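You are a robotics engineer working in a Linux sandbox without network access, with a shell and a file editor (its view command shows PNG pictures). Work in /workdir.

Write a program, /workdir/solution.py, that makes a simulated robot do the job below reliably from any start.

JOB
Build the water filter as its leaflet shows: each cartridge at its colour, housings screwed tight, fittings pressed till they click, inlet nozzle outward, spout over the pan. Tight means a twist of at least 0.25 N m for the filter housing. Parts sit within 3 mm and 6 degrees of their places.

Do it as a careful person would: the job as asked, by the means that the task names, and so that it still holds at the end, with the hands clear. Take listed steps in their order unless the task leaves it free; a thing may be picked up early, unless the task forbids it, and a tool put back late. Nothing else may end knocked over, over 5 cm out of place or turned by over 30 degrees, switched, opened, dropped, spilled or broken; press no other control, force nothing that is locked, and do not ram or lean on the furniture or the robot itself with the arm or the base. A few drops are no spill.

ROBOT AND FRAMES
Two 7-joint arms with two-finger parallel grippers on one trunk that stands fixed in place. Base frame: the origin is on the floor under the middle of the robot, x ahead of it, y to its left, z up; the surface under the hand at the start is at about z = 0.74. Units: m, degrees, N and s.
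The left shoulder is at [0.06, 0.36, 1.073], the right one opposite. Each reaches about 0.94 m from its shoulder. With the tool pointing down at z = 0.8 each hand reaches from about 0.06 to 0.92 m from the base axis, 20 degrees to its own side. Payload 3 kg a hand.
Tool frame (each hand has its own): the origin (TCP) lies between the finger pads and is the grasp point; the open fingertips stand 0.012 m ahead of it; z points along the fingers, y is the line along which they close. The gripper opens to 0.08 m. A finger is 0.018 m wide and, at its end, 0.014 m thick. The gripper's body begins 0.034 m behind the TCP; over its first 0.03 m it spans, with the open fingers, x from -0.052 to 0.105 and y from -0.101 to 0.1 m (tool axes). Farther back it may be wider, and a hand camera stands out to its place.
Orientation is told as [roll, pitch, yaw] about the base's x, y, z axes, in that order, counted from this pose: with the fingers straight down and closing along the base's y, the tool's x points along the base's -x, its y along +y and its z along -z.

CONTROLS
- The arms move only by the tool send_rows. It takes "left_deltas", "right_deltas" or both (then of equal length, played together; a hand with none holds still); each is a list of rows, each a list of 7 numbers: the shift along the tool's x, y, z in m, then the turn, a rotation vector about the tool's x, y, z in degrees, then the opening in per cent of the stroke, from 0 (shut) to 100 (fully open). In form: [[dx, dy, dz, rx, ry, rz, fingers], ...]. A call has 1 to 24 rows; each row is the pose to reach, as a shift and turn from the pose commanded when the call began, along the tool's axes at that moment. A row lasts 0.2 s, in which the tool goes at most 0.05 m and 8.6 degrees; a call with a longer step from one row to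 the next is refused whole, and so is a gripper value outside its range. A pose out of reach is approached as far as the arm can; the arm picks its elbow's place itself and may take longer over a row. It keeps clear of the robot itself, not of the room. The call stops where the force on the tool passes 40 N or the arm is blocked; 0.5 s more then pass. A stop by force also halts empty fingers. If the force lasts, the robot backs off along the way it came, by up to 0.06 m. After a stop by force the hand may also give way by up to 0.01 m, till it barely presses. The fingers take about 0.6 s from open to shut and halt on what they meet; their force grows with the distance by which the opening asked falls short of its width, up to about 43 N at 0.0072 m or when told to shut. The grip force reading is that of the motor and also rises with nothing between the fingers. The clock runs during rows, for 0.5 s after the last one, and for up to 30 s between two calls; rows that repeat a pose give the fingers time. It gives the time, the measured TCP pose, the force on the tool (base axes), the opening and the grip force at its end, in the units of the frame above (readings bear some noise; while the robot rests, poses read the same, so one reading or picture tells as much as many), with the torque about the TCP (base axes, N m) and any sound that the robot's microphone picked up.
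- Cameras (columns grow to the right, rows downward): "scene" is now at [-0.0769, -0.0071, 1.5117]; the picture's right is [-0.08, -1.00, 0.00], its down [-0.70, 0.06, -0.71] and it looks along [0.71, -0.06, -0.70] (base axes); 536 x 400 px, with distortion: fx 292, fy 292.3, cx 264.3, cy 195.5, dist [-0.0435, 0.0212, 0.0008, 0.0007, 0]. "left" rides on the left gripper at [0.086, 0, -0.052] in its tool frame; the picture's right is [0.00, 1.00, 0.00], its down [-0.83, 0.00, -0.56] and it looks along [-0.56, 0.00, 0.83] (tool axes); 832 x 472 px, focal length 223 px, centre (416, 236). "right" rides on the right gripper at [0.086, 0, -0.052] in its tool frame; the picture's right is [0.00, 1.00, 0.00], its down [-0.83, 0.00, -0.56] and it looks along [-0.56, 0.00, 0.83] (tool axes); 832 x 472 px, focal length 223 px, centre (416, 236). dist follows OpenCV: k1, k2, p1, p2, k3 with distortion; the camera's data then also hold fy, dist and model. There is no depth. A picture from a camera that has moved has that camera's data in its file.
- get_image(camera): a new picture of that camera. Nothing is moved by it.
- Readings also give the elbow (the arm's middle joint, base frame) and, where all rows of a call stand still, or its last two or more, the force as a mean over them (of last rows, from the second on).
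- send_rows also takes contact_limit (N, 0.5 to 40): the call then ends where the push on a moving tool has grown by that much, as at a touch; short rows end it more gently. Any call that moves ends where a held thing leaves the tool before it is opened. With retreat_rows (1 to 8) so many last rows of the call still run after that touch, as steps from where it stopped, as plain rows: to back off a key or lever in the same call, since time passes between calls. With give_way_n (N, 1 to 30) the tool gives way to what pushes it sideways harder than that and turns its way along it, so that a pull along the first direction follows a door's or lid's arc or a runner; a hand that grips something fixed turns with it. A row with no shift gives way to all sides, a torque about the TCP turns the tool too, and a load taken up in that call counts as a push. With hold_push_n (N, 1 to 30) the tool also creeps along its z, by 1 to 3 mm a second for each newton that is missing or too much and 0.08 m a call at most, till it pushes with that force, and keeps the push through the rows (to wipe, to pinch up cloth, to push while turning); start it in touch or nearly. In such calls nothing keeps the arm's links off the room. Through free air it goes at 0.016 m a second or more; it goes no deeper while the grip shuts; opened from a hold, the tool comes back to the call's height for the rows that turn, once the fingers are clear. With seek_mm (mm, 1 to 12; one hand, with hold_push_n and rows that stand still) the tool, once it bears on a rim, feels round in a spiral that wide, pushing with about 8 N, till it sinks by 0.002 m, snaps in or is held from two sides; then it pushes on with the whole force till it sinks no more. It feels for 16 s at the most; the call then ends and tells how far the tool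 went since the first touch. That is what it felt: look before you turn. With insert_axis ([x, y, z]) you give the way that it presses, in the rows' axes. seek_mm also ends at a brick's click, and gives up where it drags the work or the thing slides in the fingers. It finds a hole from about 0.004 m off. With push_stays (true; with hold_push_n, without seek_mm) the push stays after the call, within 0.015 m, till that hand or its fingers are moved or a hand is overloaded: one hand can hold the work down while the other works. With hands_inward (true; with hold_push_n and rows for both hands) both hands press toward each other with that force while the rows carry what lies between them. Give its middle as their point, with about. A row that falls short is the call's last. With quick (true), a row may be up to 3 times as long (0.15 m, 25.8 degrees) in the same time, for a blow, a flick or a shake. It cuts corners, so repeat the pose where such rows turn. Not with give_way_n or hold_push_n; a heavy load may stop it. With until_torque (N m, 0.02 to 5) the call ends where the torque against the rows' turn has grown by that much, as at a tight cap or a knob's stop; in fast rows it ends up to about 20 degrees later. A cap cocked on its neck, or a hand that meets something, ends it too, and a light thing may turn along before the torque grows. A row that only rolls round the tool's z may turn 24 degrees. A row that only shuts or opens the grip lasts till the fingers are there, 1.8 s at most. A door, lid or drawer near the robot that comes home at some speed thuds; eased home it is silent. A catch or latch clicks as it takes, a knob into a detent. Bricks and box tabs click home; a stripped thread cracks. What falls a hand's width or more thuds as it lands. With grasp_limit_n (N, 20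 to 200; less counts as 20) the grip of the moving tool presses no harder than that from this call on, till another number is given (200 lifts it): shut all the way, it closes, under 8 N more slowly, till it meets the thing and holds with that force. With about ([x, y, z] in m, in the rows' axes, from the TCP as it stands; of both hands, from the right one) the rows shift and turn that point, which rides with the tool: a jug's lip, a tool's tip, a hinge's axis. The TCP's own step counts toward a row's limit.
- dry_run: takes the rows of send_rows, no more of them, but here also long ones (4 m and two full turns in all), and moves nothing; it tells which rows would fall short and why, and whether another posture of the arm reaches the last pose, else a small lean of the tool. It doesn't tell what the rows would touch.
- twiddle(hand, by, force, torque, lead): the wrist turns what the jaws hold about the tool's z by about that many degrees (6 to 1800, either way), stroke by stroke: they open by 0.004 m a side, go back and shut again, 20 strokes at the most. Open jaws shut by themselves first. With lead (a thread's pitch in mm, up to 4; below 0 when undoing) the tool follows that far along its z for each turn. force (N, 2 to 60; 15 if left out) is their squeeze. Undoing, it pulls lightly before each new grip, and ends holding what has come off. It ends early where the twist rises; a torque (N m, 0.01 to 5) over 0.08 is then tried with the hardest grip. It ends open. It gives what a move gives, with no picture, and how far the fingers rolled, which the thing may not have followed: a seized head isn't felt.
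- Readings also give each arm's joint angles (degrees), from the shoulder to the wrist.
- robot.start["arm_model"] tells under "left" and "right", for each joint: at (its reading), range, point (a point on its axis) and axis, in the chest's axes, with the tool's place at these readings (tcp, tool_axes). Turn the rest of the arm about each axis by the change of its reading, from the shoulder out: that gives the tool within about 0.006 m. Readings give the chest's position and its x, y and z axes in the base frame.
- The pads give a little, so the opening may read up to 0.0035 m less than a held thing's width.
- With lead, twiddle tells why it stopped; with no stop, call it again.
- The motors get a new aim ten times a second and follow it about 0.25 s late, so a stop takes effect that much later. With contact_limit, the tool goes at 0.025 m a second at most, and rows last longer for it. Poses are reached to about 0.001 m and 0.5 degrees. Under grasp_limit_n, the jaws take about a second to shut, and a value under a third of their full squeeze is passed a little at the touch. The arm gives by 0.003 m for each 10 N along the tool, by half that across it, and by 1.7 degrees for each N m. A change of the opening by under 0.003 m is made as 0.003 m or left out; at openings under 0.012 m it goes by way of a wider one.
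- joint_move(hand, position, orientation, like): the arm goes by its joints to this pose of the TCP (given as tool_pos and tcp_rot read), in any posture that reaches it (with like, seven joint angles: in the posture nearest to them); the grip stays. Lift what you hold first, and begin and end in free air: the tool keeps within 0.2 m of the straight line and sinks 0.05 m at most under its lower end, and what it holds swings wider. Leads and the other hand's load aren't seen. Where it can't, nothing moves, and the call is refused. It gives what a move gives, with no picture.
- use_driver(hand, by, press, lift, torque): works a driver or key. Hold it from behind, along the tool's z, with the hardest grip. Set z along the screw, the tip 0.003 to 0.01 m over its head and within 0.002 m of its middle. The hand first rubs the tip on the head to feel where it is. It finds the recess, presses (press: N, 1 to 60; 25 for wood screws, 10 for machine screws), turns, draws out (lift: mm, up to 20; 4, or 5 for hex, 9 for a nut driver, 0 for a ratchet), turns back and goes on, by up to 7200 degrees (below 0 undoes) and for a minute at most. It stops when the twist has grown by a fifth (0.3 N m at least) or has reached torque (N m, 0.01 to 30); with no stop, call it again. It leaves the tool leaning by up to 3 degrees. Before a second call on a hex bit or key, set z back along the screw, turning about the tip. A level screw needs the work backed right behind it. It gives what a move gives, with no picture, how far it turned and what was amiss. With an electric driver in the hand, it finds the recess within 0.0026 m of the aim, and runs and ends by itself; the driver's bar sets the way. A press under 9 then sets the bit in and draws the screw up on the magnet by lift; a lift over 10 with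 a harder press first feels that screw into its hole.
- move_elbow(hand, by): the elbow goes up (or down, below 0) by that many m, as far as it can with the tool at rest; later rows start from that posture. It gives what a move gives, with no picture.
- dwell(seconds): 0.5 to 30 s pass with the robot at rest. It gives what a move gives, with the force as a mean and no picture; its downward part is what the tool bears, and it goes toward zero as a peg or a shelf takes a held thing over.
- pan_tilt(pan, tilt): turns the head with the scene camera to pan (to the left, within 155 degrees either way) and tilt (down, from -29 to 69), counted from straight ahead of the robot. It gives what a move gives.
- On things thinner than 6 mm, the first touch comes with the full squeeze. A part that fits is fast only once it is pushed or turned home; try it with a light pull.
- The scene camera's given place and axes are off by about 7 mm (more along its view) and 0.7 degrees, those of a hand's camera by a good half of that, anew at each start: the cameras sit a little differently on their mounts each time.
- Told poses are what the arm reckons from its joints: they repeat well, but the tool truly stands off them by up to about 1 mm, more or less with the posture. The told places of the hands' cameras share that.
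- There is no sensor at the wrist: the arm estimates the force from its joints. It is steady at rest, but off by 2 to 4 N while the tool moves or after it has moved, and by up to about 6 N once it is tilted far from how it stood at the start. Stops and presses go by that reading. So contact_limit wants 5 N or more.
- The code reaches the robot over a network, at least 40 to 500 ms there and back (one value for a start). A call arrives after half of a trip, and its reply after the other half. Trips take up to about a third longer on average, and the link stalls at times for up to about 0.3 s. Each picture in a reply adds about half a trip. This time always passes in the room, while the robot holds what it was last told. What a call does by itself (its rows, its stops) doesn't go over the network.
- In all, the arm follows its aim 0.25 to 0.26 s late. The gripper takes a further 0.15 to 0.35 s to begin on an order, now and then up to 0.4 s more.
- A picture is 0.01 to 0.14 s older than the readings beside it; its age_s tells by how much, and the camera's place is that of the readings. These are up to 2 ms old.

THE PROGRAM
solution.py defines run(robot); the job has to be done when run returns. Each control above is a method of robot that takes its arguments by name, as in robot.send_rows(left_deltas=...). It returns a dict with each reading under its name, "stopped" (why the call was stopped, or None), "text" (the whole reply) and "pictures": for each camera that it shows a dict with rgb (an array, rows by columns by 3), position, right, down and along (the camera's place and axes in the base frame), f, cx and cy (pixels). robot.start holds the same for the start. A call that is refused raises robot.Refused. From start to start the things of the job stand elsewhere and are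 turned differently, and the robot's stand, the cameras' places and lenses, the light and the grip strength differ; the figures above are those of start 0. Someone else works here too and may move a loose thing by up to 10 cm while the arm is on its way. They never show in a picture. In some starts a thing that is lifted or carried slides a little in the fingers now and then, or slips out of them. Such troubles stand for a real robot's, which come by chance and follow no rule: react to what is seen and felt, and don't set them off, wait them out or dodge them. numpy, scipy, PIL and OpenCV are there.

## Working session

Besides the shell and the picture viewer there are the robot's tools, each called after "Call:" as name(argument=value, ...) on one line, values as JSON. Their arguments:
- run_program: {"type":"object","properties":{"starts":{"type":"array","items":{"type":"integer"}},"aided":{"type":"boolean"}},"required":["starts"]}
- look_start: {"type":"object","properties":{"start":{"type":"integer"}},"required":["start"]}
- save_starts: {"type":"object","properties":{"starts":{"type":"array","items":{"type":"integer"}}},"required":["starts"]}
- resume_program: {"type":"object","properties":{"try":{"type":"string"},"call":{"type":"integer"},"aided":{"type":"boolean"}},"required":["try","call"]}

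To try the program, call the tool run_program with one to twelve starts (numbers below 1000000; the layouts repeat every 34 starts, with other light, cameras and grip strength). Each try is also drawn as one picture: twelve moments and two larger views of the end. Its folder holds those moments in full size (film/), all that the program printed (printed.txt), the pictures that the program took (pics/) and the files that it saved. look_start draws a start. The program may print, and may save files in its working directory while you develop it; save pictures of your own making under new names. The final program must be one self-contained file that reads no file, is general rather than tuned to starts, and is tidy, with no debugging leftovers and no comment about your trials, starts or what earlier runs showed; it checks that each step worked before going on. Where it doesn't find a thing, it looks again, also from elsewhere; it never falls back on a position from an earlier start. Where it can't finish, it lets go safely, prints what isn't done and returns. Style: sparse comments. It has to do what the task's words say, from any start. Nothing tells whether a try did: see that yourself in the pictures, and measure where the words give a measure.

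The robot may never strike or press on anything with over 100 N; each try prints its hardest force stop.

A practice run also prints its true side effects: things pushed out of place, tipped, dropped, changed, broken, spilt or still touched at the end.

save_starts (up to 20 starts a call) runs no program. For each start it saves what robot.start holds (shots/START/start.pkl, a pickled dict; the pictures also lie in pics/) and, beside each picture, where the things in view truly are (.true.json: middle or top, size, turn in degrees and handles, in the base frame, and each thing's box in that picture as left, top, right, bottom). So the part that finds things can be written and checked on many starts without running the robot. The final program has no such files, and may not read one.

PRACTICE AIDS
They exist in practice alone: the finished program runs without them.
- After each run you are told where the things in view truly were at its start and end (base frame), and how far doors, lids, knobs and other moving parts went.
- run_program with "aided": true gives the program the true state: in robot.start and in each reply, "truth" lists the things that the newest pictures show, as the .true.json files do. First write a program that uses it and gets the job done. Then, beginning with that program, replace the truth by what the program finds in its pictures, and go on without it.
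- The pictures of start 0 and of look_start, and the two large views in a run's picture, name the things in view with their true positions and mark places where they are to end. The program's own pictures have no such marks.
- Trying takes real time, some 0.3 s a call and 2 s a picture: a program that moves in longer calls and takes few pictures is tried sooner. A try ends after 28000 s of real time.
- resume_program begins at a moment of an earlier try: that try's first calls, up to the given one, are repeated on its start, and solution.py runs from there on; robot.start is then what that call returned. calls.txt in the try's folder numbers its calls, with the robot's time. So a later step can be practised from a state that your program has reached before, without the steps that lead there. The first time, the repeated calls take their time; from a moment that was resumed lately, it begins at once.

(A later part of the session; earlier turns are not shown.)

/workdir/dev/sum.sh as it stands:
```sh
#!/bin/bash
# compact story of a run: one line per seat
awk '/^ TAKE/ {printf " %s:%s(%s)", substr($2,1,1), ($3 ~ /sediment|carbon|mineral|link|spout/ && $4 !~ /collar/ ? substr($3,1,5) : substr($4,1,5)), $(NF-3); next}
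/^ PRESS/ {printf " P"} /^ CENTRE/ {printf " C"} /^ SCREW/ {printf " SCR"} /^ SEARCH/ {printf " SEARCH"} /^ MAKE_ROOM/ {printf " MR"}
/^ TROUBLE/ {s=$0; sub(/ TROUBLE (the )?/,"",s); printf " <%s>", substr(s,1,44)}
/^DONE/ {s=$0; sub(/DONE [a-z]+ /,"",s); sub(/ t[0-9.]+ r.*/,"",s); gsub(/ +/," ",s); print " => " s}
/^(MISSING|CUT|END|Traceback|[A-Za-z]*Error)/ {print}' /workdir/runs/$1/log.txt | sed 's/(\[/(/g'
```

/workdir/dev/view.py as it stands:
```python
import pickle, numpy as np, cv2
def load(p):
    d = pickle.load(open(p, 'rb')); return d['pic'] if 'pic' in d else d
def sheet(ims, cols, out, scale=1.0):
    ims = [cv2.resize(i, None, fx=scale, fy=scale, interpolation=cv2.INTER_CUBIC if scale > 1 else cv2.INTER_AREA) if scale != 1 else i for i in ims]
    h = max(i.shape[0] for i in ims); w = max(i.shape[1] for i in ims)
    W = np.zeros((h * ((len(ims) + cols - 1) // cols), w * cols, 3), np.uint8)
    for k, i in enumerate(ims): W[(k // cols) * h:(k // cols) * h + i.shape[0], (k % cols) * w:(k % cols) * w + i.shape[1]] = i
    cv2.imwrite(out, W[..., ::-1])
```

```bash
cd /workdir; cat src/g_eyes.py src/f_plan.py
```

```text
# Looking about with both arms. A survey pose is the tool's place in mm, its yaw and its pitch.

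SURVEY = {'left': [(-44, 51, 935, 0, 9), (23, 126, 969, -60, 0), (50, 301, 958, 0, 14), (128, 294, 939, -170, 34), (128, 81, 909, 180, 34)],
          'right': [(-64, -52, 935, 0, 9), (-17, -147, 970, 60, 0), (-58, -281, 923, 0, 19), (118, -325, 950, 170, 34), (148, -122, 960, 180, 35)]}
OUTSKIRTS = {'left': [(0, 470, 930, 0, 25), (-200, 400, 930, 30, 30), (-210, 200, 920, 0, 30), (-150, 30, 920, -60, 30)],
             'right': [(-170, -480, 930, 0, 25), (-200, -330, 930, -30, 30), (-210, -170, 920, 0, 30), (-150, -30, 920, 60, 30)]}


class Lookout:
    """Keeps track of the bench. One arm works at a time while the other is parked."""

    def __init__(self, robot):
        self.arms, self.bench = [Arm(robot, side) for side in ('left', 'right')], Bench()
        self.arm = self.arms[1]

    def obstacles(self, *without):
        return self.bench.known(*without) + [solid for arm in self.arms if arm is not self.arm for solid in arm.solids()]

    def park(self):
        rests = self.arm.anchor @ shift(REST * (1, self.arm.sign, 1) + np.outer((0, 0.05, 0.1), X)) @ DOWN
        self.arm.rise(self.obstacles())
        self.arm.reach(rests, np.arange(3), self.obstacles() + self.bench.unsure())

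    def use(self, arm):
        if arm is not self.arm:
            self.park()
            self.arm = arm
        return arm

    def handy(self, point):
        return min(self.arms, key=lambda arm: max(0.76, norm(apply(arm.anchor, arm.pivots[0]) - point)) + 0.01 * (arm is not self.arm))

    def tour(self, arm, stops):
        views = []
        self.use(arm).rise(self.obstacles())
        arm.grip(0.08)
        for *at, yaw, pitch in stops[arm.side]:
            obstacles = self.obstacles() + self.bench.unsure()
            tools = lifted(shift(np.array(at) / 1e3) @ turn(Z, yaw) @ turn(Y, pitch) @ DOWN, np.arange(4) * 0.025)
            try:
                arm.reach(tools, np.where(arm.clearance(tools, obstacles) > 0.012, np.arange(4), np.inf), obstacles)
                views.append(arm.look())
            except Trouble:
                arm.rise(self.obstacles())
        return views

    def begin(self, robot):
        """Find the base, calibrate both cameras on it and take stock."""
        base, match = find_base([View(arm, robot.start['pictures'][arm.side]) for arm in self.arms])
        for back in (0.1, -0.05) if match < 0.6 else ():
            for arm in self.arms:
                arm.slide(shift(0.55 - back, 0.22 * arm.sign, 1.1) @ DOWN)
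            base, match = max(find_base([arm.look() for arm in self.arms]), (base, match), key=lambda found: found[1])
        if match < 0.4:
            raise Trouble("the filter's base isn't to be seen")
        for arm in self.arms:
            arm.anchor = inverse(base)
        views = []
        for arm in self.arms:
            for _ in range(3):
                own = self.tour(arm, SURVEY)
                if len(own) > 2 and calibrate(arm, own) > 0.5:
                    break
            views += own
        self.bench.take_stock(views)
        if self.bench.missing():
            self.bench.take_stock(views + [view for arm in self.arms[::-1] for view in self.tour(arm, OUTSKIRTS)])

    def survey(self):
        return [view for arm in self.arms for stops in (SURVEY, OUTSKIRTS) for view in self.tour(arm, stops)]

    def observe(self, centre, size, count, views=(), *without):
        """Views of a place from several sides, beginning with the given ones."""
        arm, views = self.use(self.handy(centre)), list(views)
        obstacles = self.obstacles() + self.bench.unsure()
        while len(views) < count:
            eyes = [place(view.pose) for view in views]
            arm.reach(*viewpoints(arm, centre, size, self.bench.known(*without), obstacles, eyes), obstacles)
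            views.append(arm.look())
        return views

    def register(self, views, point):
        """Correct the working arm's anchor for the place it is at by the marks in view; or both for good, if the base has slid."""
        arm, cover = self.arm, self.bench.known()[len(FIXED):] + SLAB + MOUNTS
        cover += moved(arm.pose, arm.load.solids()) if arm.load else []
        arm.anchor = arm.datum
        pairs = [(Window(view, cover, np.array([0.04, 0, 0.78]), 0.2), MARKS) for view in views if view.arm is arm]
        pairs = [pair for pair in pairs if not pair[0].empty]
        if pairs:
            cameras = inverse(np.array([window.pose for window, _ in pairs]))
            slid = lambda x: shift(x[:3]) @ about(point, spin(x[3:]))
            level = lambda x: inverse(slid(x * (1, 1, 0, 0, 0, 1)))
            fit = lambda size, reaches: align(pairs, lambda x: cameras @ slid(x), (size, size, 0.001, 0.003, 0.003, 2.5 * size), reaches)
            x, edges = fit(0.001, (3, 2.5, 2, 1.5))
            if edges.sum() < 0.6 * len(edges):
                x, edges = max((x, edges), fit(0.0015, (4.5, 3, 2.5, 2, 1.5)), key=lambda found: found[1].sum())
            if edges.sum() < 0.6 * len(edges):
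                far, more = fit(0.008, (10, 8, 6, 4, 3, 2, 1.5))
                if more.sum() > max(100, (max(edges.mean(), 0.45) + 0.12) * len(more)):
                    for each in self.arms:
                        each.anchor = each.datum = level(far) @ each.datum
                    return
            if edges.sum() > max(30, 0.4 * len(edges)):
                arm.anchor = level(x) @ arm.datum

    def locate(self, part, views, resting):
        """Fit a part afresh near where it should be; False if it isn't to be seen there."""
        search = Search(part.kind, views, self.bench.known(part), place(part.pose), 0.02)
        size = min(0.005, part.kind.radius / 4)
        starts = nudge(part.pose, RANDOM.normal(0, 1, (400, 6)) * np.repeat([size, size / part.kind.radius], 3))
        found = search.best(starts, [part.pose], part.trust)
        fit = found and (search.rested(found) if resting else found)
        if not found or all(f.quality < 0.4 and f.edges < 0.55 for f in (found, fit)):
            return False
        part.settle(found, part.kind.nearest(fit.pose, part.pose))
        return True

    def study(self, part, views=(), resting=True):
        """Look at a part from four sides with an open mind; it goes missing if it isn't there."""
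        part.trust, part.studied = 0.0, True
        self.arm.rise(self.obstacles())
        with contextlib.suppress(Trouble):
            if self.locate(part, self.observe(place(part.pose), part.kind.radius, 4, views, part), resting):
                return
        self.arm.escape(self.obstacles())
        part.lose()
        raise Trouble(f"the {part.kind.name} isn't where it was")

    def check(self, part, resting=False):
        """See where a part has come to be: from where the hand is and from another side, or else from all sides."""
        views = [self.arm.look()]
        with contextlib.suppress(Trouble):
            views = self.observe(place(part.pose), part.kind.radius, 2, views, part)
            if not resting:
                self.register(views, place(part.pose))
            if self.locate(part, views, resting):
                return
        self.study(part, views[1:], resting)

    def bearing(self, seat, part):
        """See by how many degrees a part that is home is turned in its seat."""
        views = self.observe(place(seat.pose), part.kind.radius, 2, [], part)
        self.register(views, place(seat.pose))
        search = Search(part.kind, views, self.bench.known(part), place(seat.pose), 0.01)
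        fits = [search.refine(seat.pose @ turn(Z, yaw), (5e-4, 5e-4, 5e-4, 0.005, 0.005, 0.1)) for yaw in range(-40, 41, 5)]
        best = max(fits, key=lambda found: found.edges + found.fill / 2)
        if best.edges < 0.25:
            self.study(part, views, False)
            raise Trouble(f"the {part.kind.name} isn't to be seen in its seat")
        part.pose = best.pose
        return np.degrees(rotvec(best.pose @ inverse(seat.pose))[2])

    def audit(self, views, parts):
        """Make sure that these parts are still where they were."""
        gone = []
        for part in parts:
            search = Search(part.kind, views, self.bench.known(part), place(part.pose), 0.01)
            found = search.refine(part.pose, reaches=(3, 2, 1.5)) if search.windows else None
            if found and found.seen > 0.6 * len(search.windows) and found.edges < 0.25 and found.fill < 0.05:
                gone.append(part)
        for part in gone:
            part.lose()
        if gone:
            raise Trouble('things have been moved')

    def inspect(self, *rivals):
        """Fit the held part in the fingers. One view hardly tells depth, so the likely ways for it to move come first."""
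        arm, part, view = self.arm, self.arm.load, self.arm.look()
        prior, (_, closing, ahead) = arm.pose @ part.pose, arm.pose[:3, :3].T
        search = Search(part.kind, [view], self.bench.known(), place(prior), 0.03, loose=False)
        if not search.windows:
            return view
        across, down = np.cross(unit(place(prior) - place(view.pose)), closing), closing * closing[2] - Z
        guesses = [(across * mm, 0.012 * mm * mm) for mm in (0, 1.5, -1.5, 3, -3)]
        guesses += [(way * mm, doubt) for way, doubt in ((down, 0.1), (ahead, 0.16)) for mm in (3, 6, 9, 13, 17)]
        guesses = [(shift(step / 1e3) @ prior, doubt) for step, doubt in guesses]
        guesses += [(arm.pose @ pose, 0.1) for pose in rivals if mismatch(part.kind, pose, part.pose)[1] > 5]
        found = [search.refine(pose, (5e-4, 3e-4, 5e-4, 0.008, 0.012, 0.008), arm.pose) for pose, _ in guesses]
        # The spout mirrors what is round it, so its colours and edges count for little.
        weights = (0.6, 0) if part.kind is SPOUT else (1.5, 0.5)
        best = found[np.argmax([np.dot(weights, (f.edges, f.fill)) - doubt for f, (_, doubt) in zip(found, guesses)])]
        if best.edges < (0.45 if part.kind is SPOUT else 0.58):
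            doubt = lambda poses: 0.5 * norm(rotvec(poses @ inverse(prior))) + 15 * norm(place(poses) - place(prior))
            steps = RANDOM.normal(0, 1, (1500, 6)) * (0.003, 0.0003, 0.004, 0.06, 0.3, 0.1)
            trials = arm.pose @ shift(steps[:, :3]) @ spin(steps[:, 3:]) @ part.pose
            for trial in (prior, *trials[np.argsort(doubt(trials) - search.merit(trials))[:5]]):
                other = search.refine(trial, (0.001, 4e-4, 0.001, 0.03, 0.06, 0.04), arm.pose)
                if other.edges - doubt(other.pose) > best.edges - doubt(best.pose) + 0.06 and other.fill > best.fill - 0.1:
                    best = other
        if best.edges > 0.28:
            part.pose = inverse(arm.pose) @ best.pose
        elif best.fill < 0.3 and best.seen > 0.3:
            raise Trouble(f"the {part.kind.name} isn't to be seen in the fingers")
        return view

    def confirm(self, part):
        """Whether a part that seems to be found bears a close look; if not, that place counts as vacant."""
        with contextlib.suppress(Trouble):
            self.study(part)
            return True
        self.bench.vacant.append(Solid(part.last, [0.012] * 3, ''))
        part.last = None
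        return False

    def search(self, part):
        """Look for a missing part: round where it was, then over the whole bench, then closely from place to place."""
        places, self.bench.vacant = [] if part.last is None else [place(part.last)[:2]], []
        for at in places + [None, *itertools.product((0.16, 0.02), (-0.32, -0.16, 0, 0.16, 0.32))]:
            views = self.survey() if at is None else self.observe(np.array([min(at[0], 0.17), at[1], 0.77]), 0.08, 3)
            for least in (0.58, 0.52, 0.46):
                missing = self.bench.missing(part.kind)
                self.bench.sweep(part.kind, views, BENCH if at is None else [(middle - 0.17, middle + 0.17) for middle in at], 4, least)
                if any([self.confirm(p) for p in missing if p.pose is not None]):
                    return


# Choosing where to look from, and how to take a part so that it can be put where it has to go.


def viewpoints(arm, centre, size, screens, obstacles, others):
    """Tool poses from which the camera sees a thing past the screens, and from another side than the other eyes; with costs."""
    sides = [Z] + [(turn(Z, a) @ turn(Y, t))[:3, 2] for t in (20, 38, 55) for a in range(0, 360, 30)]
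    eyes = np.array([centre + side * (0.115 + size) * k for side in sides for k in (1, 1.3, 1.7, 2.2)])
    probes = centre + DIRECTIONS[:100:5] * size * 0.6
    probes = probes[distance(screens, probes) > 0] if (distance(screens, probes) > 0).any() else probes
    costs = 6 * (cast(screens, eyes[:, None], probes - eyes[:, None]) < 0.98).mean(1) + 2 * np.log(norm(eyes - centre))
    for other in others:
        costs += 3 * np.clip(1 - angle(eyes - centre, other - centre) / 55, 0, 1)
    turns = np.array([turn(Z, yaw) @ turn(Y, pitch) @ DOWN for yaw in range(0, 360, 30) for pitch in (0, 28)])
    tools = (shift(eyes)[:, None] @ turns @ shift(-place(arm.mount))).reshape(-1, 4, 4)
    costs = np.repeat(costs, len(turns)) + 0.3 * (1 + tools[:, 2, 2] > 0.01)
    local = apply(inverse(tools), probes)
    q = apply(inverse(arm.mount), local)
    hidden = cast(fingers(arm.gap) + PALM[:2], place(arm.mount), local - place(arm.mount)) < 1
    costs += 6 * (hidden | (abs(q[..., :2]) > q[..., 2:] * (1.3, 0.8)).any(-1)).mean(1)
    costs += 2 * norm(place(tools) - place(arm.pose)) + 0.35 * norm(rotvec(tools @ inverse(arm.pose)))
    best = np.argsort(costs)[:1200]
    best = best[arm.clearance(tools[best], obstacles) > 0.018]
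    return tools[best], costs[best]


def comfort(rise):
    """The cost of a tool's lean, from how much its fingers point up: none straight down, and infinite from below."""
    lean = np.degrees(np.arccos(np.clip(-rise, -1, 1)))
    return np.where(lean < 100, (lean / 60) ** 2 + np.maximum(lean - 90, 0), np.inf)


def pad_depth(points):
    """How far points in the tool's frame lie inside the edges of the pads."""
    return np.minimum(0.009 - abs(points[..., 0]), np.minimum(points[..., 2] + 0.006, 0.012 - points[..., 2]))


def holds(grips, pose, lean, step):
    """Families of tool poses, in a part's frame, that put the pads on its grips and differ in place only; with costs."""
    up = pose[2, :3]
    level = unit(np.cross(Z, up) + 1e-6 * X)
    for line, width, axis in grips:
        across = [axis, -axis] if axis is not None else turn(Z, np.arange(0, 360, step))[:, :3, :3] @ level
        length, along = norm(line[1] - line[0]), unit(line[1] - line[0])
        points = np.linspace(*line, int(length / 0.001) + 1)
        places = line.mean(0) + along * np.linspace(-1, 1, 23 if length > 0.005 else 29)[:, None] * (length / 2 + 0.012)
        for y in (y for y in across if abs(up @ y) < 0.6):
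            aside = np.cross(y, along)
            tcps = (places[:, None] + aside * np.arange(-0.01, 0.011, 0.002)[:, None]).reshape(-1, 3)
            for R in turn(y, np.arange(0, 360, 15 if abs(up[2]) > 0.8 else 7.5))[:, :3, :3] @ np.c_[aside, y, along]:
                if -up @ R[:, 2] > np.cos(np.radians(lean)):
                    depth = pad_depth((points - tcps[:, None]) @ R)
                    span = np.clip(depth / 0.002, 0, 1).sum(1) * 0.001
                    costs = 2 * np.clip(1 - span / min(length + 0.001, 0.013), 0, 1) + 2 * abs(up @ y)
                    costs += 2 * np.clip(1 - depth.max(1) / 0.007, 0, 1) ** 2 + 20 * abs((tcps - line[0]) @ aside)
                    costs += 15 * norm(np.cross(tcps, up)) + 15 * np.maximum(tcps @ up, 0)
                    costs += np.clip(1 - pad_depth((points - up * 0.004 - tcps[:, None]) @ R).max(1) / 0.004, 0, 1.5)
                    fit = (depth.max(1) > min(0.0022, length / 5)) & (span > (min(0.0045, length / 2) if length > 0.005 else 0))
                    if fit.any():
                        yield frame(R, tcps[fit]), costs[fit], width, line.mean(0)


def room_cost(room):
    return np.where(room > 0.0003, 1.5 * np.clip(1 - room / 0.003, 0, 1) ** 2 + 0.4 * np.clip(1 - room / 0.008, 0, 1), np.inf)


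def backed(tools, way):
    """Tool poses drawn back between the planes of the pads: along the fingers where those point down, else as nearly upward as can be."""
    closing, back = tools[..., :3, 1], -tools[..., :3, 2]
    upward = unit(Z - closing * closing[..., 2:])
    share = np.clip((45 - angle(back, upward)) / 15, 0, 1)[..., None]
    return shift(unit(share * back + (1 - share) * upward) * np.asarray(way)[..., None]) @ tools


def way_in(tools, gaps, obstacles, heights=(0, 0.007, 0.018, 0.035, 0.06)):
    """The least room round the open hand on its way down to each pose."""
    room = np.full(len(tools), 0.008)
    for height in heights:
        free = room > 0
        room[free] = np.minimum(room[free], hand_clearance(backed(tools[free], height), gaps[free], obstacles, 0.008))
    return room


def way_off(tools, widths, obstacles, sink=0.0):
    """The least room round the hand where it puts a part: shut and pushing that much deeper, then open on its way up."""
    shut = hand_clearance(lifted(tools, -sink), widths, obstacles, 0.001)
    return np.where(shut > 0.0003, way_in(tools, np.minimum(0.08, widths + 0.007), obstacles), shut)


def leading(groups, costs, count):
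    """The cheapest few of each group, by index."""
    order = np.lexsort((costs, groups))
    rank = np.arange(len(order)) - np.searchsorted(groups[order], groups[order])
    return order[(rank < count) & np.isfinite(costs[order])]


class Plan:
    """How to move a part: the tool's pose on it before and after closing, the width and the opening there, and where it may go."""

    def __init__(self, cost, part, arm, posture, tool, closed, width, gap, goals):
        self.cost, self.part, self.arm, self.posture, self.stage = cost, part, arm, posture, None
        self.tool, self.closed, self.width, self.gap, self.goals = tool, closed, width, gap, goals


class Planner:
    """Plans for one part as it lies now, up to some lean of the tool. Rough ones may take it endwise or askew."""

    def __init__(self, part, obstacles, arms, lean=92, rough=False):
        self.part, self.obstacles, self.arms, self.costs = part, obstacles, arms, np.zeros(0)
        kind, pose, families = part.kind, part.pose, []
        for tools, costs, width, middle in holds(kind.grips + kind.tips * rough, pose, lean, 5 if rough and kind in LARGE else 15):
            for skew in (0, -15, 15, -30, 30) if rough and abs(pose[2, 2]) < 0.8 and kind.radius < 0.04 else (0,):
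                families.append((about(middle, turn(pose[2, :3], skew)) @ tools, tools, costs + abs(skew) / 20, costs * 0 + width))
        if not families:
            return
        middles, slack = np.array([frame(tools[0, :3, :3], place(tools).mean(0)) for tools, *_ in families]), 0.009 + kind.radius / 3
        likely = PALM_CLOUD.clearance(pose @ middles, obstacles, 1e-4 - slack) > -slack
        families = [family for family, keep in zip(families, likely) if keep] or families[:1]
        tools, closed, costs, widths = (np.concatenate(column) for column in zip(*families))
        family = np.repeat(np.arange(len(families)), [len(f[0]) for f in families])
        costs += 1.5 * np.clip(1 - distance(kind.solids, place(closed @ arms[0].mount)) / 0.05, 0, 1)
        for failed in part.failed:
            costs += 2.5 * (norm(rotvec(pose @ tools @ inverse(failed))) < 0.3)
        spare = np.max([arm.spare_reach(pose @ tools) for arm in arms], 0)
        costs += np.clip(1 - spare / 0.006, 0, 1)
        k = np.flatnonzero(spare > 0.0005)
        k = k[hand_clearance(pose @ tools[k], widths[k] + 0.005, obstacles, 0.001) > 0.0003]
        k = k[hand_clearance(closed[k], widths[k] + 0.0005, kind.solids, 0.001) > -0.0003]
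        k = k[leading(family[k], costs[k] + RANDOM.uniform(0, 0.4, len(k)), 8 if rough else 20)]
        gaps = np.minimum(0.08, widths[k] + np.array([0.024, 0.016, 0.01, 0.006])[:, None])
        totals = np.array([cost + room_cost(way_in(pose @ tools[k], gap, obstacles + moved(pose, kind.solids)))
                           for gap, cost in zip(gaps, (0.1, 0, 0.25, 0.7))])
        costs, gaps = totals.min(0) + costs[k] + comfort((pose @ tools[k])[:, 2, 2]), gaps[totals.argmin(0), np.arange(len(k))]
        first, strains = k[leading(family[k], costs, 1)], np.full((len(families), len(arms)), np.inf)
        if len(first):
            strains[family[first]] = np.transpose([arm.postures(pose @ tools[first], obstacles)[1] for arm in arms])
        fit = np.isfinite(costs + strains[family[k]].min(1))
        self.costs, self.gaps, k = costs[fit], gaps[fit], k[fit]
        self.tools, self.closed, self.widths, self.family, self.strains = tools[k], closed[k], widths[k], family[k], strains[family[k]]

    def best(self, targets, extra, lean=1.0, sink=0.0):
        """The cheapest plan that brings the part to one of the targets, or None. The lean at the target is weighted."""
        if not len(targets) or not len(self.costs):
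            return None
        bounds = self.costs[:, None] + lean * comfort(targets[:, 2, :3] @ self.closed[:, :3, 2].T).T + extra
        strains = 0.5 * np.minimum(*[strain[:, None] + arm.crossing(targets) for arm, strain in zip(self.arms, self.strains.T)])
        hopes = bounds + strains + RANDOM.uniform(0, 0.3, bounds.shape)
        order = np.argsort(hopes, None)[:np.isfinite(hopes).sum()]
        plans, tried = [], set()
        for first in range(0, min(len(order), 20000), 1000):
            k, t = np.unravel_index(order[first:first + 1000], bounds.shape)
            if plans and min(plan.cost for plan in plans) < hopes[k, t].min() + 1.5:
                break
            room = way_off(targets[t] @ self.closed[k], self.widths[k], self.obstacles, sink)
            costs, pairs = bounds[k, t] + room_cost(room), self.family[k] * len(targets) + t
            best = sorted((n for n in leading(pairs, costs, 1) if pairs[n] not in tried), key=(costs + strains[k, t]).__getitem__)[:60]
            tried.update(pairs[best])
            plans += self.reachable(costs[best], k[best], targets[t[best]], (targets, extra)) if best else []
        return min(plans, key=lambda plan: plan.cost, default=None)

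    def reachable(self, costs, chosen, targets, goals):
        plans = []
        ends = np.stack([self.part.pose @ self.tools[chosen], targets @ self.closed[chosen]], 1).reshape(-1, 4, 4)
        for arm in self.arms:
            q, strain = arm.postures(ends, self.obstacles)
            above = arm.converge(backed(ends, 0.04), q).reshape(-1, 2, 7)
            totals = costs + 0.5 * strain.reshape(-1, 2).sum(1) + 0.15 * np.ptp(above, axis=1).max(1)
            plans += [Plan(total, self.part, arm, postures[0], self.tools[k], self.closed[k], self.widths[k], self.gaps[k], goals)
                      for total, k, postures in zip(totals, chosen, above) if np.isfinite(total)]
        return plans
```

```bash
cd /workdir; grep -n -i "found no way" -B3 runs/031_start28/log.txt | cut -c1-420 | head -40; grep -n -i "found no way" -B3 runs/030_start4/log.txt | cut -c1-420 | head -30; cat dev/lib.py | head -80
```

```text
1323- INSERT spout [c1007 t2039.0 r2192 u416]
1324-    c1008 2042.6 r send_  p=(-225.8 -360.4 859.3) F=[1.0, 1.0, -1.0] gap=9.0 
1325-    c1008 2042.6 r joint  p=(-225.8 -360.4 859.3) F=[1.0, 1.0, -1.0] gap=9.0 dq=49 
1326: TROUBLE joint_move was refused: it found no way there; nothing moved
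--
1367- INSERT spout [c1039 t2094.1 r2220 u423]
1368-    c1040 2096.9 r send_  p=(-224.2 -358.2 859.8) F=[1.0, 0.0, -0.0] gap=9.0 
1369-    c1040 2096.9 r joint  p=(-224.2 -358.2 859.8) F=[1.0, 0.0, -0.0] gap=9.0 dq=46 
1370: TROUBLE joint_move was refused: it found no way there; nothing moved
--
1409-  INHAND v173 (-9.0 0.0 3.8) d [-0.4 -0.1 -0. ] r [ 0.1 -0.3 -0.2] #0 q 0.81 e 0.71 f 0.66 s 0.5 lead 1.00
1410- INSERT spout [c1070 t2146.5 r2247 u430]
1411-    c1070 2146.5 r joint  p=(-224.3 -357.7 796.0) F=0 gap=9.0 dq=67 
1412: TROUBLE joint_move was refused: it found no way there; nothing moved
509-    c381 773.8 r joint  p=(126.0 -91.3 926.7) F=[0.0, 1.0, -4.0] gap=9.0 dq=2 
510-    c382 776.3 r joint  p=(43.8 -219.1 1048.0) F=[-0.0, 2.0, -2.0] gap=9.0 dq=4 
511-    c382 776.3 r joint  p=(43.8 -219.1 1048.0) F=[-0.0, 2.0, -2.0] gap=9.0 dq=49 
512: trouble in set_down joint_move was refused: it found no way there; nothing moved
513: TROUBLE joint_move was refused: it found no way there; nothing moved
import glob, pickle, os, time, sys
for _f in sorted(glob.glob('/workdir/src/[a-z]_*.py')): exec(compile(open(_f).read(), _f, 'exec'))
from view import sheet, load
np.set_printoptions(precision=3, suppress=True, linewidth=200)
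CAM = frame(np.array([[0, 1, 0], [-0.8265, 0, -0.563], [-0.563, 0, 0.8265]]).T, (0.086, 0, -0.052))
class FakeArm:
    def __init__(s, side): s.side = side; s.mount = CAM; s.anchor = SAME; s.gap = 0.08; s.balance = np.ones(3)
def campose(P):
    u, _, v = np.linalg.svd(np.c_[P['right'], P['down'], P['along']]); return frame(u @ v, P['position'])
def toolpose(r, side): return frame(Rotation.from_euler('xyz', r[side + '_tcp_rot'], degrees=True).as_matrix(), r[side + '_tool_pos']) @ DOWN
def mkview(arm, d, fix=SAME):
    arm.gap = d.get('gap', 0.08); arm.told = d['pose'] if 'pose' in d else fix @ campose(d['pic']) @ inverse(CAM)
    v = View(arm, d['pic']); v.target = d.get('target'); return v
def cal(arm, views, key):
    f = f'/workdir/dev/cache/cal{key}.pkl'
    if not os.path.exists(f):
        e = calibrate(arm, views); pickle.dump((arm.mount, arm.anchor, arm.balance, e), open(f, 'wb'))
    arm.mount, arm.anchor, arm.balance, arm.e = pickle.load(open(f, 'rb'))
def session(s):
    d = f'/workdir/runs/007_start{s}'; st = pickle.load(open(d + '/start.pkl', 'rb')); out = {}
    for c in 'LR':
        arm = FakeArm(c)
        for f in sorted(glob.glob(f'{d}/{c}_*.pkl'), key=lambda f: f[-7:]): out.setdefault(f.split('_')[-2], []).append(mkview(arm, pickle.load(open(f, 'rb'))))
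        cal(arm, [v for v in out['base'] if v.arm is arm], f's{s}{c}')
    for t in st['truth']: t['p'] = np.array(t['centre']) - place(st['S'])
    return st, out
SETS = {int(d.split('start')[1]): d for d in sorted(glob.glob('/workdir/runs/00[45]_start*')) if os.path.exists(d + '/R4.pkl')}
def survey(s):
    d = SETS[s]; st = pickle.load(open(d + '/start.pkl', 'rb')); out = []; r = pickle.load(open(f'/workdir/shots/{s}/start.pkl', 'rb'))
    for c, side in zip('LR', ('left', 'right')):
        arm = FakeArm(c); fix = toolpose(r, side) @ CAM @ inverse(campose(r['pictures'][side]))
        vs = [mkview(arm, pickle.load(open(f'{d}/{c}{k}.pkl', 'rb')), fix) for k in range(5)]; cal(arm, vs, f'{s}{c}'); out += vs
    st['S'] = shift(st['C'] - [0.0005, 0, 0])
    for t in st['truth']: t['p'] = np.array(t['centre']) - place(st['S'])
    return st, out
def outline_px(v, solids, T, step=0.001):
    eye = apply(inverse(T), place(v.pose)); P = np.vstack([s.outline(eye, step)[0] for s in solids])
    ok = (cast(solids, eye, P - eye, 1e-4) > 0.999) & (distance(solids, P) > -1e-4); P = apply(T, P[ok]); return P[apply(inverse(v.pose), P)[:, 2] > 0.01]
def draw(v, solids, T, half=None, size=240, step=0.001, centre=None):
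    P = outline_px(v, solids, T, step); c = place(T) if centre is None else np.array(centre); eye = place(v.pose)
    half = half or (norm(P - c).max() * 1.25 if len(P) else 0.03)
    a = unit(c - eye); r = unit(np.cross(a, Z + 0.05 * X)); d = np.cross(a, r); t = np.linspace(-half, half, size)
    im = cv2.remap(v.rgb, v.project(c + t[None, :, None] * r + t[:, None, None] * d).astype(np.float32), None, cv2.INTER_CUBIC)
    Q = eye + (P - eye) * (norm(c - eye) / ((P - eye) @ a))[:, None] - c
    uv = np.round((np.c_[Q @ r, Q @ d] / half + 1) / 2 * (size - 1)).astype(int); uv = uv[((uv >= 0) & (uv < size)).all(1)]
    im[uv[:, 1], uv[:, 0]] = (0, 255, 0); return im
def overlay(v, items, step=0.002):
    im = v.rgb.copy()
    for solids, T in items:
        uv = np.round(v.project(outline_px(v, solids, T, step))).astype(int); uv = uv[((uv >= 0) & (uv < v.size)).all(1)]; im[uv[:, 1], uv[:, 0]] = (0, 255, 0)
    return im
def label(im, text):
    im = np.ascontiguousarray(im)
    for k, t in enumerate(text.split('\n')):
        cv2.putText(im, t, (2, 11 + 12 * k), 0, 0.38, (0, 0, 0), 3); cv2.putText(im, t, (2, 11 + 12 * k), 0, 0.38, (255, 255, 0), 1)
    return im
def show(S,f,w,size=300):
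    kind=S.kind; rel=inverse(w.pose)@f.pose
    P,n,off,st=w.edges(kind.seen,rel,1.5); m=np.minimum(2*st,1)*np.exp(-(off/0.8)**2)
    c=w.view.project(place(f.pose)[None])[0]; uv=w.view.pixels(apply(rel,P)); h=abs(uv-c).max()*1.2
    M=np.array([[size/2/h,0,size/2-c[0]*size/2/h],[0,size/2/h,size/2-c[1]*size/2/h]])
    im=cv2.warpAffine((255*(w.view.rgb/255.)**0.7).astype(np.uint8),M,(size,size),flags=cv2.INTER_CUBIC)
    for (u,v),k in zip(uv@M[:,:2].T+M[:,2],m): cv2.circle(im,(int(u),int(v)),1,(int(255*(1-k)),int(255*k),0),-1)
    return im
ims=[]
KINDS={k.name:k for k in LARGE+SMALL}
def loadv(f):
    d=pickle.load(open(f,'rb')); a=FakeArm('x'); a.anchor,a.mount,a.balance,a.told,a.gap=d['anchor'],d['mount'],d['balance'],d['tool'],d['gap']
    L=d['lens']; v=View(a,dict(rgb=d['rgb'],f=L[0,0],cx=L[0,2]+0.5,cy=L[1,2]+0.5)); v.parts=[(KINDS[n],(a.anchor@a.told@T if h else T)) for n,T,h in d['parts'] if T is not None]; v.name=os.path.basename(f)[:-4]; return v
def crop(v,c,half=0.04,size=400,lines=False):
    im=draw(v,[s for k,T in v.parts for s in moved(T,k.solids) if norm(place(T)-c)<half*1.5]+SOCKETS if lines else ROOM[3:],SAME,half,size,centre=c); return label((255*(im/255.)**0.8).astype(np.uint8),v.name)
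def RUN(r): return glob.glob(f'/workdir/runs/{r}')[0] if '_' in r else None
class RArm(FakeArm):
    load = None
    pose = property(lambda s: s.anchor @ s.told)
    def look(s): return s.view
def replay(run, n, *more):
    """A Lookout as it was at view n; job.views has that view and the more."""
    job = Job.__new__(Job); job.bench = Bench(); job.views = []
    for k in (n, *more)[::-1]:
```

```bash
cd /workdir; cat dev/hooks.py; cat dev/b.sh dev/brief.sh
```

```text
# ---- development hooks (not part of the solution) ----
import pickle, time as _time, traceback as _tb, io as _io, os as _os
LOG = open('log.txt', 'w')
_S = dict(calls=0, t='0', views=0, t0=_time.time(), note='', ck=0)
KINDS = {k.name: k for k in LARGE + SMALL}
SEATS = [s for step in STEPS for s in step]
def log(*a):
    LOG.write(' '.join(str(x) for x in a) + '\n'); LOG.flush()
def mm(T): return '(%.1f %.1f %.1f)' % tuple(place(T) * 1e3)
def tilt(T): return '%.0f' % angle(T[:3, 2], Z)
def clock(): return f"[c{_S['calls']} t{_S['t']} r{_time.time() - _S['t0']:.0f} u{_time.process_time():.0f}]"
class _Robot:
    def __init__(s, robot): s.r, s.start, s.Refused = robot, robot.start, robot.Refused
    def __getattr__(s, name):
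        def f(**k):
            out = getattr(s.r, name)(**k); _S['calls'] += 1; _S['t'] = out.get('time_s', _S['t']); _S['reply'] = out; return out
        return f
def wrap(cls, name):
    def deco(f):
        old = getattr(cls, name); setattr(cls, name, lambda *a, **k: f(old, *a, **k))
    return deco
@wrap(Arm, 'call')
def _(old, self, control, aim=None, **k):
    try:
        return old(self, control, aim, **k)
    finally:
        keep = [l for l in self.text.split('\n') if l.strip() and not (l.startswith(('left_', 'right_', 'chest', 'head', 'time_s')) or 'joints allow' in l or 'stops so far' in l)]
        keep = [l.replace('the force on the tool changed by as much as was asked', 'touch').split('; the commanded pose')[0] for l in keep]
        o = {a: b for a, b in k.items() if not a.endswith('deltas') and a not in ('hand', 'position', 'orientation', 'like', 'seconds')}
        e = f" dq={np.abs(np.degrees(self.q) - k['like']).max():.0f}" if control == 'joint_move' else ''
        log(f"    c{_S['calls']} {_S['t']} {self.side[0]} {control[:5]} {o or ''} p={mm(self.pose)} F={np.round(_S['reply'].get(self.side + '_contact_force', 0)).tolist()} gap={self.gap * 1e3:.1f}{e} {'! ' + str(keep) if keep else ''}")
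@wrap(Arm, 'look')
def _(old, arm):
    v = old(arm); _S['views'] += 1; v.n = _S['views']
    d = dict(png=cv2.imencode('.png', v.rgb)[1], lens=v.lens, tool=v.tool, gap=v.gap, anchor=arm.anchor, mount=arm.mount, balance=arm.balance, side=arm.side,
             parts=[(p.kind.name, p.pose, p.held) for p in _S['job'].bench.parts], truth=_S['reply'].get('truth'), call=_S['calls'])
    pickle.dump(d, open(f'v{v.n:03d}.pkl', 'wb')); return v
@wrap(Arm, 'lower')
def _(old, arm, goal, force):
    h = old(arm, goal, force); log(f'   lower {force} N -> {h * 1e3:.1f} clicks {arm.clicks} xy {((place(arm.pose) - place(goal))[:2] * 1e3).round(1)}'); return h
@wrap(Search, 'best')
def _(old, s, *a):
    f = _S['found'] = old(s, *a); return f
@wrap(Search, 'refine')
def _(old, s, *a, **k):
    f = old(s, *a, **k); _S.setdefault('refined', []).append((s.kind, f)); del _S['refined'][:-24]; return f
def sight(f): return f'q {f.quality:.2f} e {f.edges:.2f} f {f.fill:.2f} s {f.seen:.1f} lead {f.lead:.2f}' if f else 'none'
@wrap(Lookout, 'locate')
def _(old, job, part, views, resting):
    b = part.pose; ok = old(job, part, views, resting)
    log(f"  LOCATE v{[v.n for v in views]} {part.kind.name} {mm(b)} -> {mm(part.pose) + ' tilt ' + tilt(part.pose) + ' turn %.1f' % mismatch(part.kind, b, part.pose)[1] if ok else 'LOST'} {sight(_S['found'])}")
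    return ok
@wrap(Lookout, 'inspect')
def _(old, job, *r):
    part = job.arm.load; b = part.pose; _S['refined'] = []
    try: return old(job, *r)
    finally:
        if part.held:
            T = job.arm.pose @ part.pose; fs = [f for _, f in _S['refined']]; k = int(np.argmin([abs(f.pose - T).max() for f in fs])) if fs else 0
            log(f"  INHAND v{_S['views']} {mm(b)} d {((place(part.pose) - place(b)) * 1e3).round(1)} r {np.degrees(rotvec(part.pose @ inverse(b))).round(1)} #{k} {sight(fs[k]) if fs else ''}")
@wrap(Lookout, 'bearing')
def _(old, job, seat, part):
    _S['refined'] = []; a = old(job, seat, part); f = next(f for _, f in _S['refined'] if f.pose is part.pose)
    log(f"  BEARING v{_S['views']} {part.kind.name} {a:.1f} {mm(part.pose)} tilt {angle(part.pose[:3, 2], Z):.1f} {sight(f)}"); return a
@wrap(Lookout, 'audit')
def _(old, job, views, parts):
    _S['refined'] = []
    try: old(job, views, parts)
    finally: log(f'   audit v{views[0].n}', *[f'{k.name[:4]} {f.edges:.2f}/{f.fill:.2f}/{f.seen:.1f}' for k, f in _S['refined']])
_align = align
def align(*a):
    x, e = _align(*a); _S['align'] = (x, e); return x, e
@wrap(Lookout, 'register')
def _(old, job, views, point):
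    d = job.arm.datum; old(job, views, point); x, e = _S['align']; a = job.arm
    log(f"   register {((apply(d @ inverse(a.anchor), point) - point)[:2] * 1e3).round(1)} {rotvec(d @ inverse(a.anchor))[2] * 1e3:.1f} n {len(e)} e {e.mean() if len(e) else 0:.2f}{' SLID' if a.datum is not d else ''}")
_calibrate = calibrate
def calibrate(arm, views):
    e = _calibrate(arm, views); log('CALIBRATE', arm.side, len(views), round(e, 2), mm(inverse(arm.anchor))); return e
@wrap(Bench, 'sweep')
def _(old, bench, kind, views, *a):
    was = bench.missing(kind); old(bench, kind, views, *a)
    for p in was:
        if p.pose is not None: log(f"  FOUND {kind.name} {mm(p.pose)} tilt {tilt(p.pose)} az {np.degrees(np.arctan2(p.pose[1, 2], p.pose[0, 2])):.0f} least {a[-1]} last {sight(_S['found'])}")
def show(pl): return f'{pl.cost:.1f} {pl.arm.side[0]} w{pl.width * 1e3:.0f}+{(pl.gap - pl.width) * 1e3:.0f} lean {angle((pl.part.pose @ pl.tool)[:3, 2], -Z):.0f}' if pl else 'none'
for _n in ('direct', 'stand', 'fetch'):
    @wrap(Job, _n)
    def _(old, job, part, seat, obs, n=_n):
        t = _time.time(); pl = old(job, part, seat, obs); log(f"  plan {n} {part.kind.name} {mm(part.pose)} tilt {tilt(part.pose)} {'w/o' if len(obs) < len(job.bench.known(part)) else ''} {show(pl)} {_time.time() - t:.1f}s"); return pl
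for _n in ('take', 'insert', 'set_down', 'press', 'centre', 'screw', 'search', 'recover', 'make_room', 'study', 'reconsider', 'swivel'):
    @wrap(Job, _n)
    def _(old, job, *a, n=_n):
        what = f'{a[0].stage} {a[0].part.kind.name} {show(a[0])} tcp {mm(a[0].tool)}' if n == 'take' else a[0].kind.name if a and hasattr(a[0], 'kind') else ''
        log(f' {n.upper()} {what} {clock()}')
        try: return old(job, *a)
        except Trouble as e:
            if n == 'recover' or n == 'set_down': log(' trouble in', n, e)
            raise
@wrap(Worker, 'carry')
def _(old, job, *a):
    T = old(job, *a); log(f'  carried to {mm(T)} tilt {tilt(T)} lean {angle(job.arm.pose[:3, 2], -Z):.0f} {clock()}'); return T
def _state(job):
    parts = job.bench.parts; plain = lambda o: {k: v for k, v in vars(o).items() if k not in ('robot', 'kind', 'load', 'seat')}
    return dict(arms=[plain(a) for a in job.arms], arm=job.arms.index(job.arm), parts=[plain(p) for p in parts], views=_S['views'], calls=_S['calls'],
                done={SEATS.index(p.seat): k for k, p in enumerate(parts) if p.seat}, start=_S['start'])
def restore(job, d):
    parts = job.bench.parts
    for a, s in zip(job.arms, d['arms']): vars(a).update({'datum': s['anchor'], **s})
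    for p, s in zip(parts, d['parts']): vars(p).update(s)
    job.arm = job.arms[d['arm']]
    for k, v in d['done'].items(): parts[v].seat = SEATS[k]
    _S['views'], _S['calls'] = d['views'], d['calls']
@wrap(Job, 'advance')
def _(old, job, seat, slack):
    if not job.arm.load: pickle.dump(_state(job), open(f"ck{_S['calls']:04d}.pkl", 'wb'))
    log(f'== {seat.kind.name} {mm(seat.pose)} {clock()}')
    if _S['calls'] > LIMIT or _time.time() - _S['t0'] > REAL or SEATS.index(seat) >= STOP: raise KeyboardInterrupt
    try:
        old(job, seat, slack); part = next((p for p in job.bench.parts if p.seat is seat), None)
    except (Trouble, ValueError) as e:
        log(' TROUBLE', e if isinstance(e, Trouble) else _tb.format_exc()); _S['troubles'] = _S.get('troubles', 0) + 1
        if _S['troubles'] > TROUBLES: raise KeyboardInterrupt
        raise
    if part: log(f'DONE {seat.kind.name} off {((place(part.pose) - place(seat.pose)) * 1e3).round(1)} turn {mismatch(seat.kind, seat.pose, part.pose)[1]:.1f} {clock()}')
@wrap(Lookout, 'begin')
def _(old, job, robot):
    _S['job'] = job
    restore(job, _S['resume']) if RESUME else old(job, robot)
    log('MISSING', [p.kind.name for p in job.bench.missing()], clock())
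RESUME, LIMIT, REAL, STOP, TROUBLES = None, 4000, 9000, 99, 12
_run = run
def run(robot):
    r = _S['robot'] = _Robot(robot)
    if RESUME:
        _S['resume'] = pickle.load(open(RESUME, 'rb')); r.start = _S['resume']['start']
    _S['start'] = {**r.start, 'pictures': {k: {a: b for a, b in v.items() if a != 'rgb'} for k, v in r.start['pictures'].items()}}
    try: _run(r)
    except KeyboardInterrupt: log('CUT SHORT'); print('cut short')
    except Exception: log(_tb.format_exc()); print('exception')
    log('END', clock())
#!/bin/bash
# b.sh 'python settings'  -> solution.py with dev hooks
cd /workdir; cat src/[a-z]_*.py dev/hooks.py > solution.py; echo "$1" >> solution.py; python -c "import ast;ast.parse(open('solution.py').read())"
#!/bin/bash
# only the seats that had trouble or extra steps
for r in "$@"; do echo "--- $r"; dev/sum.sh $r | grep -v "^MISSING \[\]" | grep "<\|MR\|SEARCH\| P\| C\|CUT\|END\|Error\|MISSING\|SCR.*SCR" | sed 's/ off \[.*\] turn/ /; s/(c\([0-9]*\))/\1/g; s/part slipped out of the fingers/slip/g; s/filter housing/hous/g; s/arm was stopped on its way: stopped in/stopped/g' | cut -c1-${W:-520}; done
```

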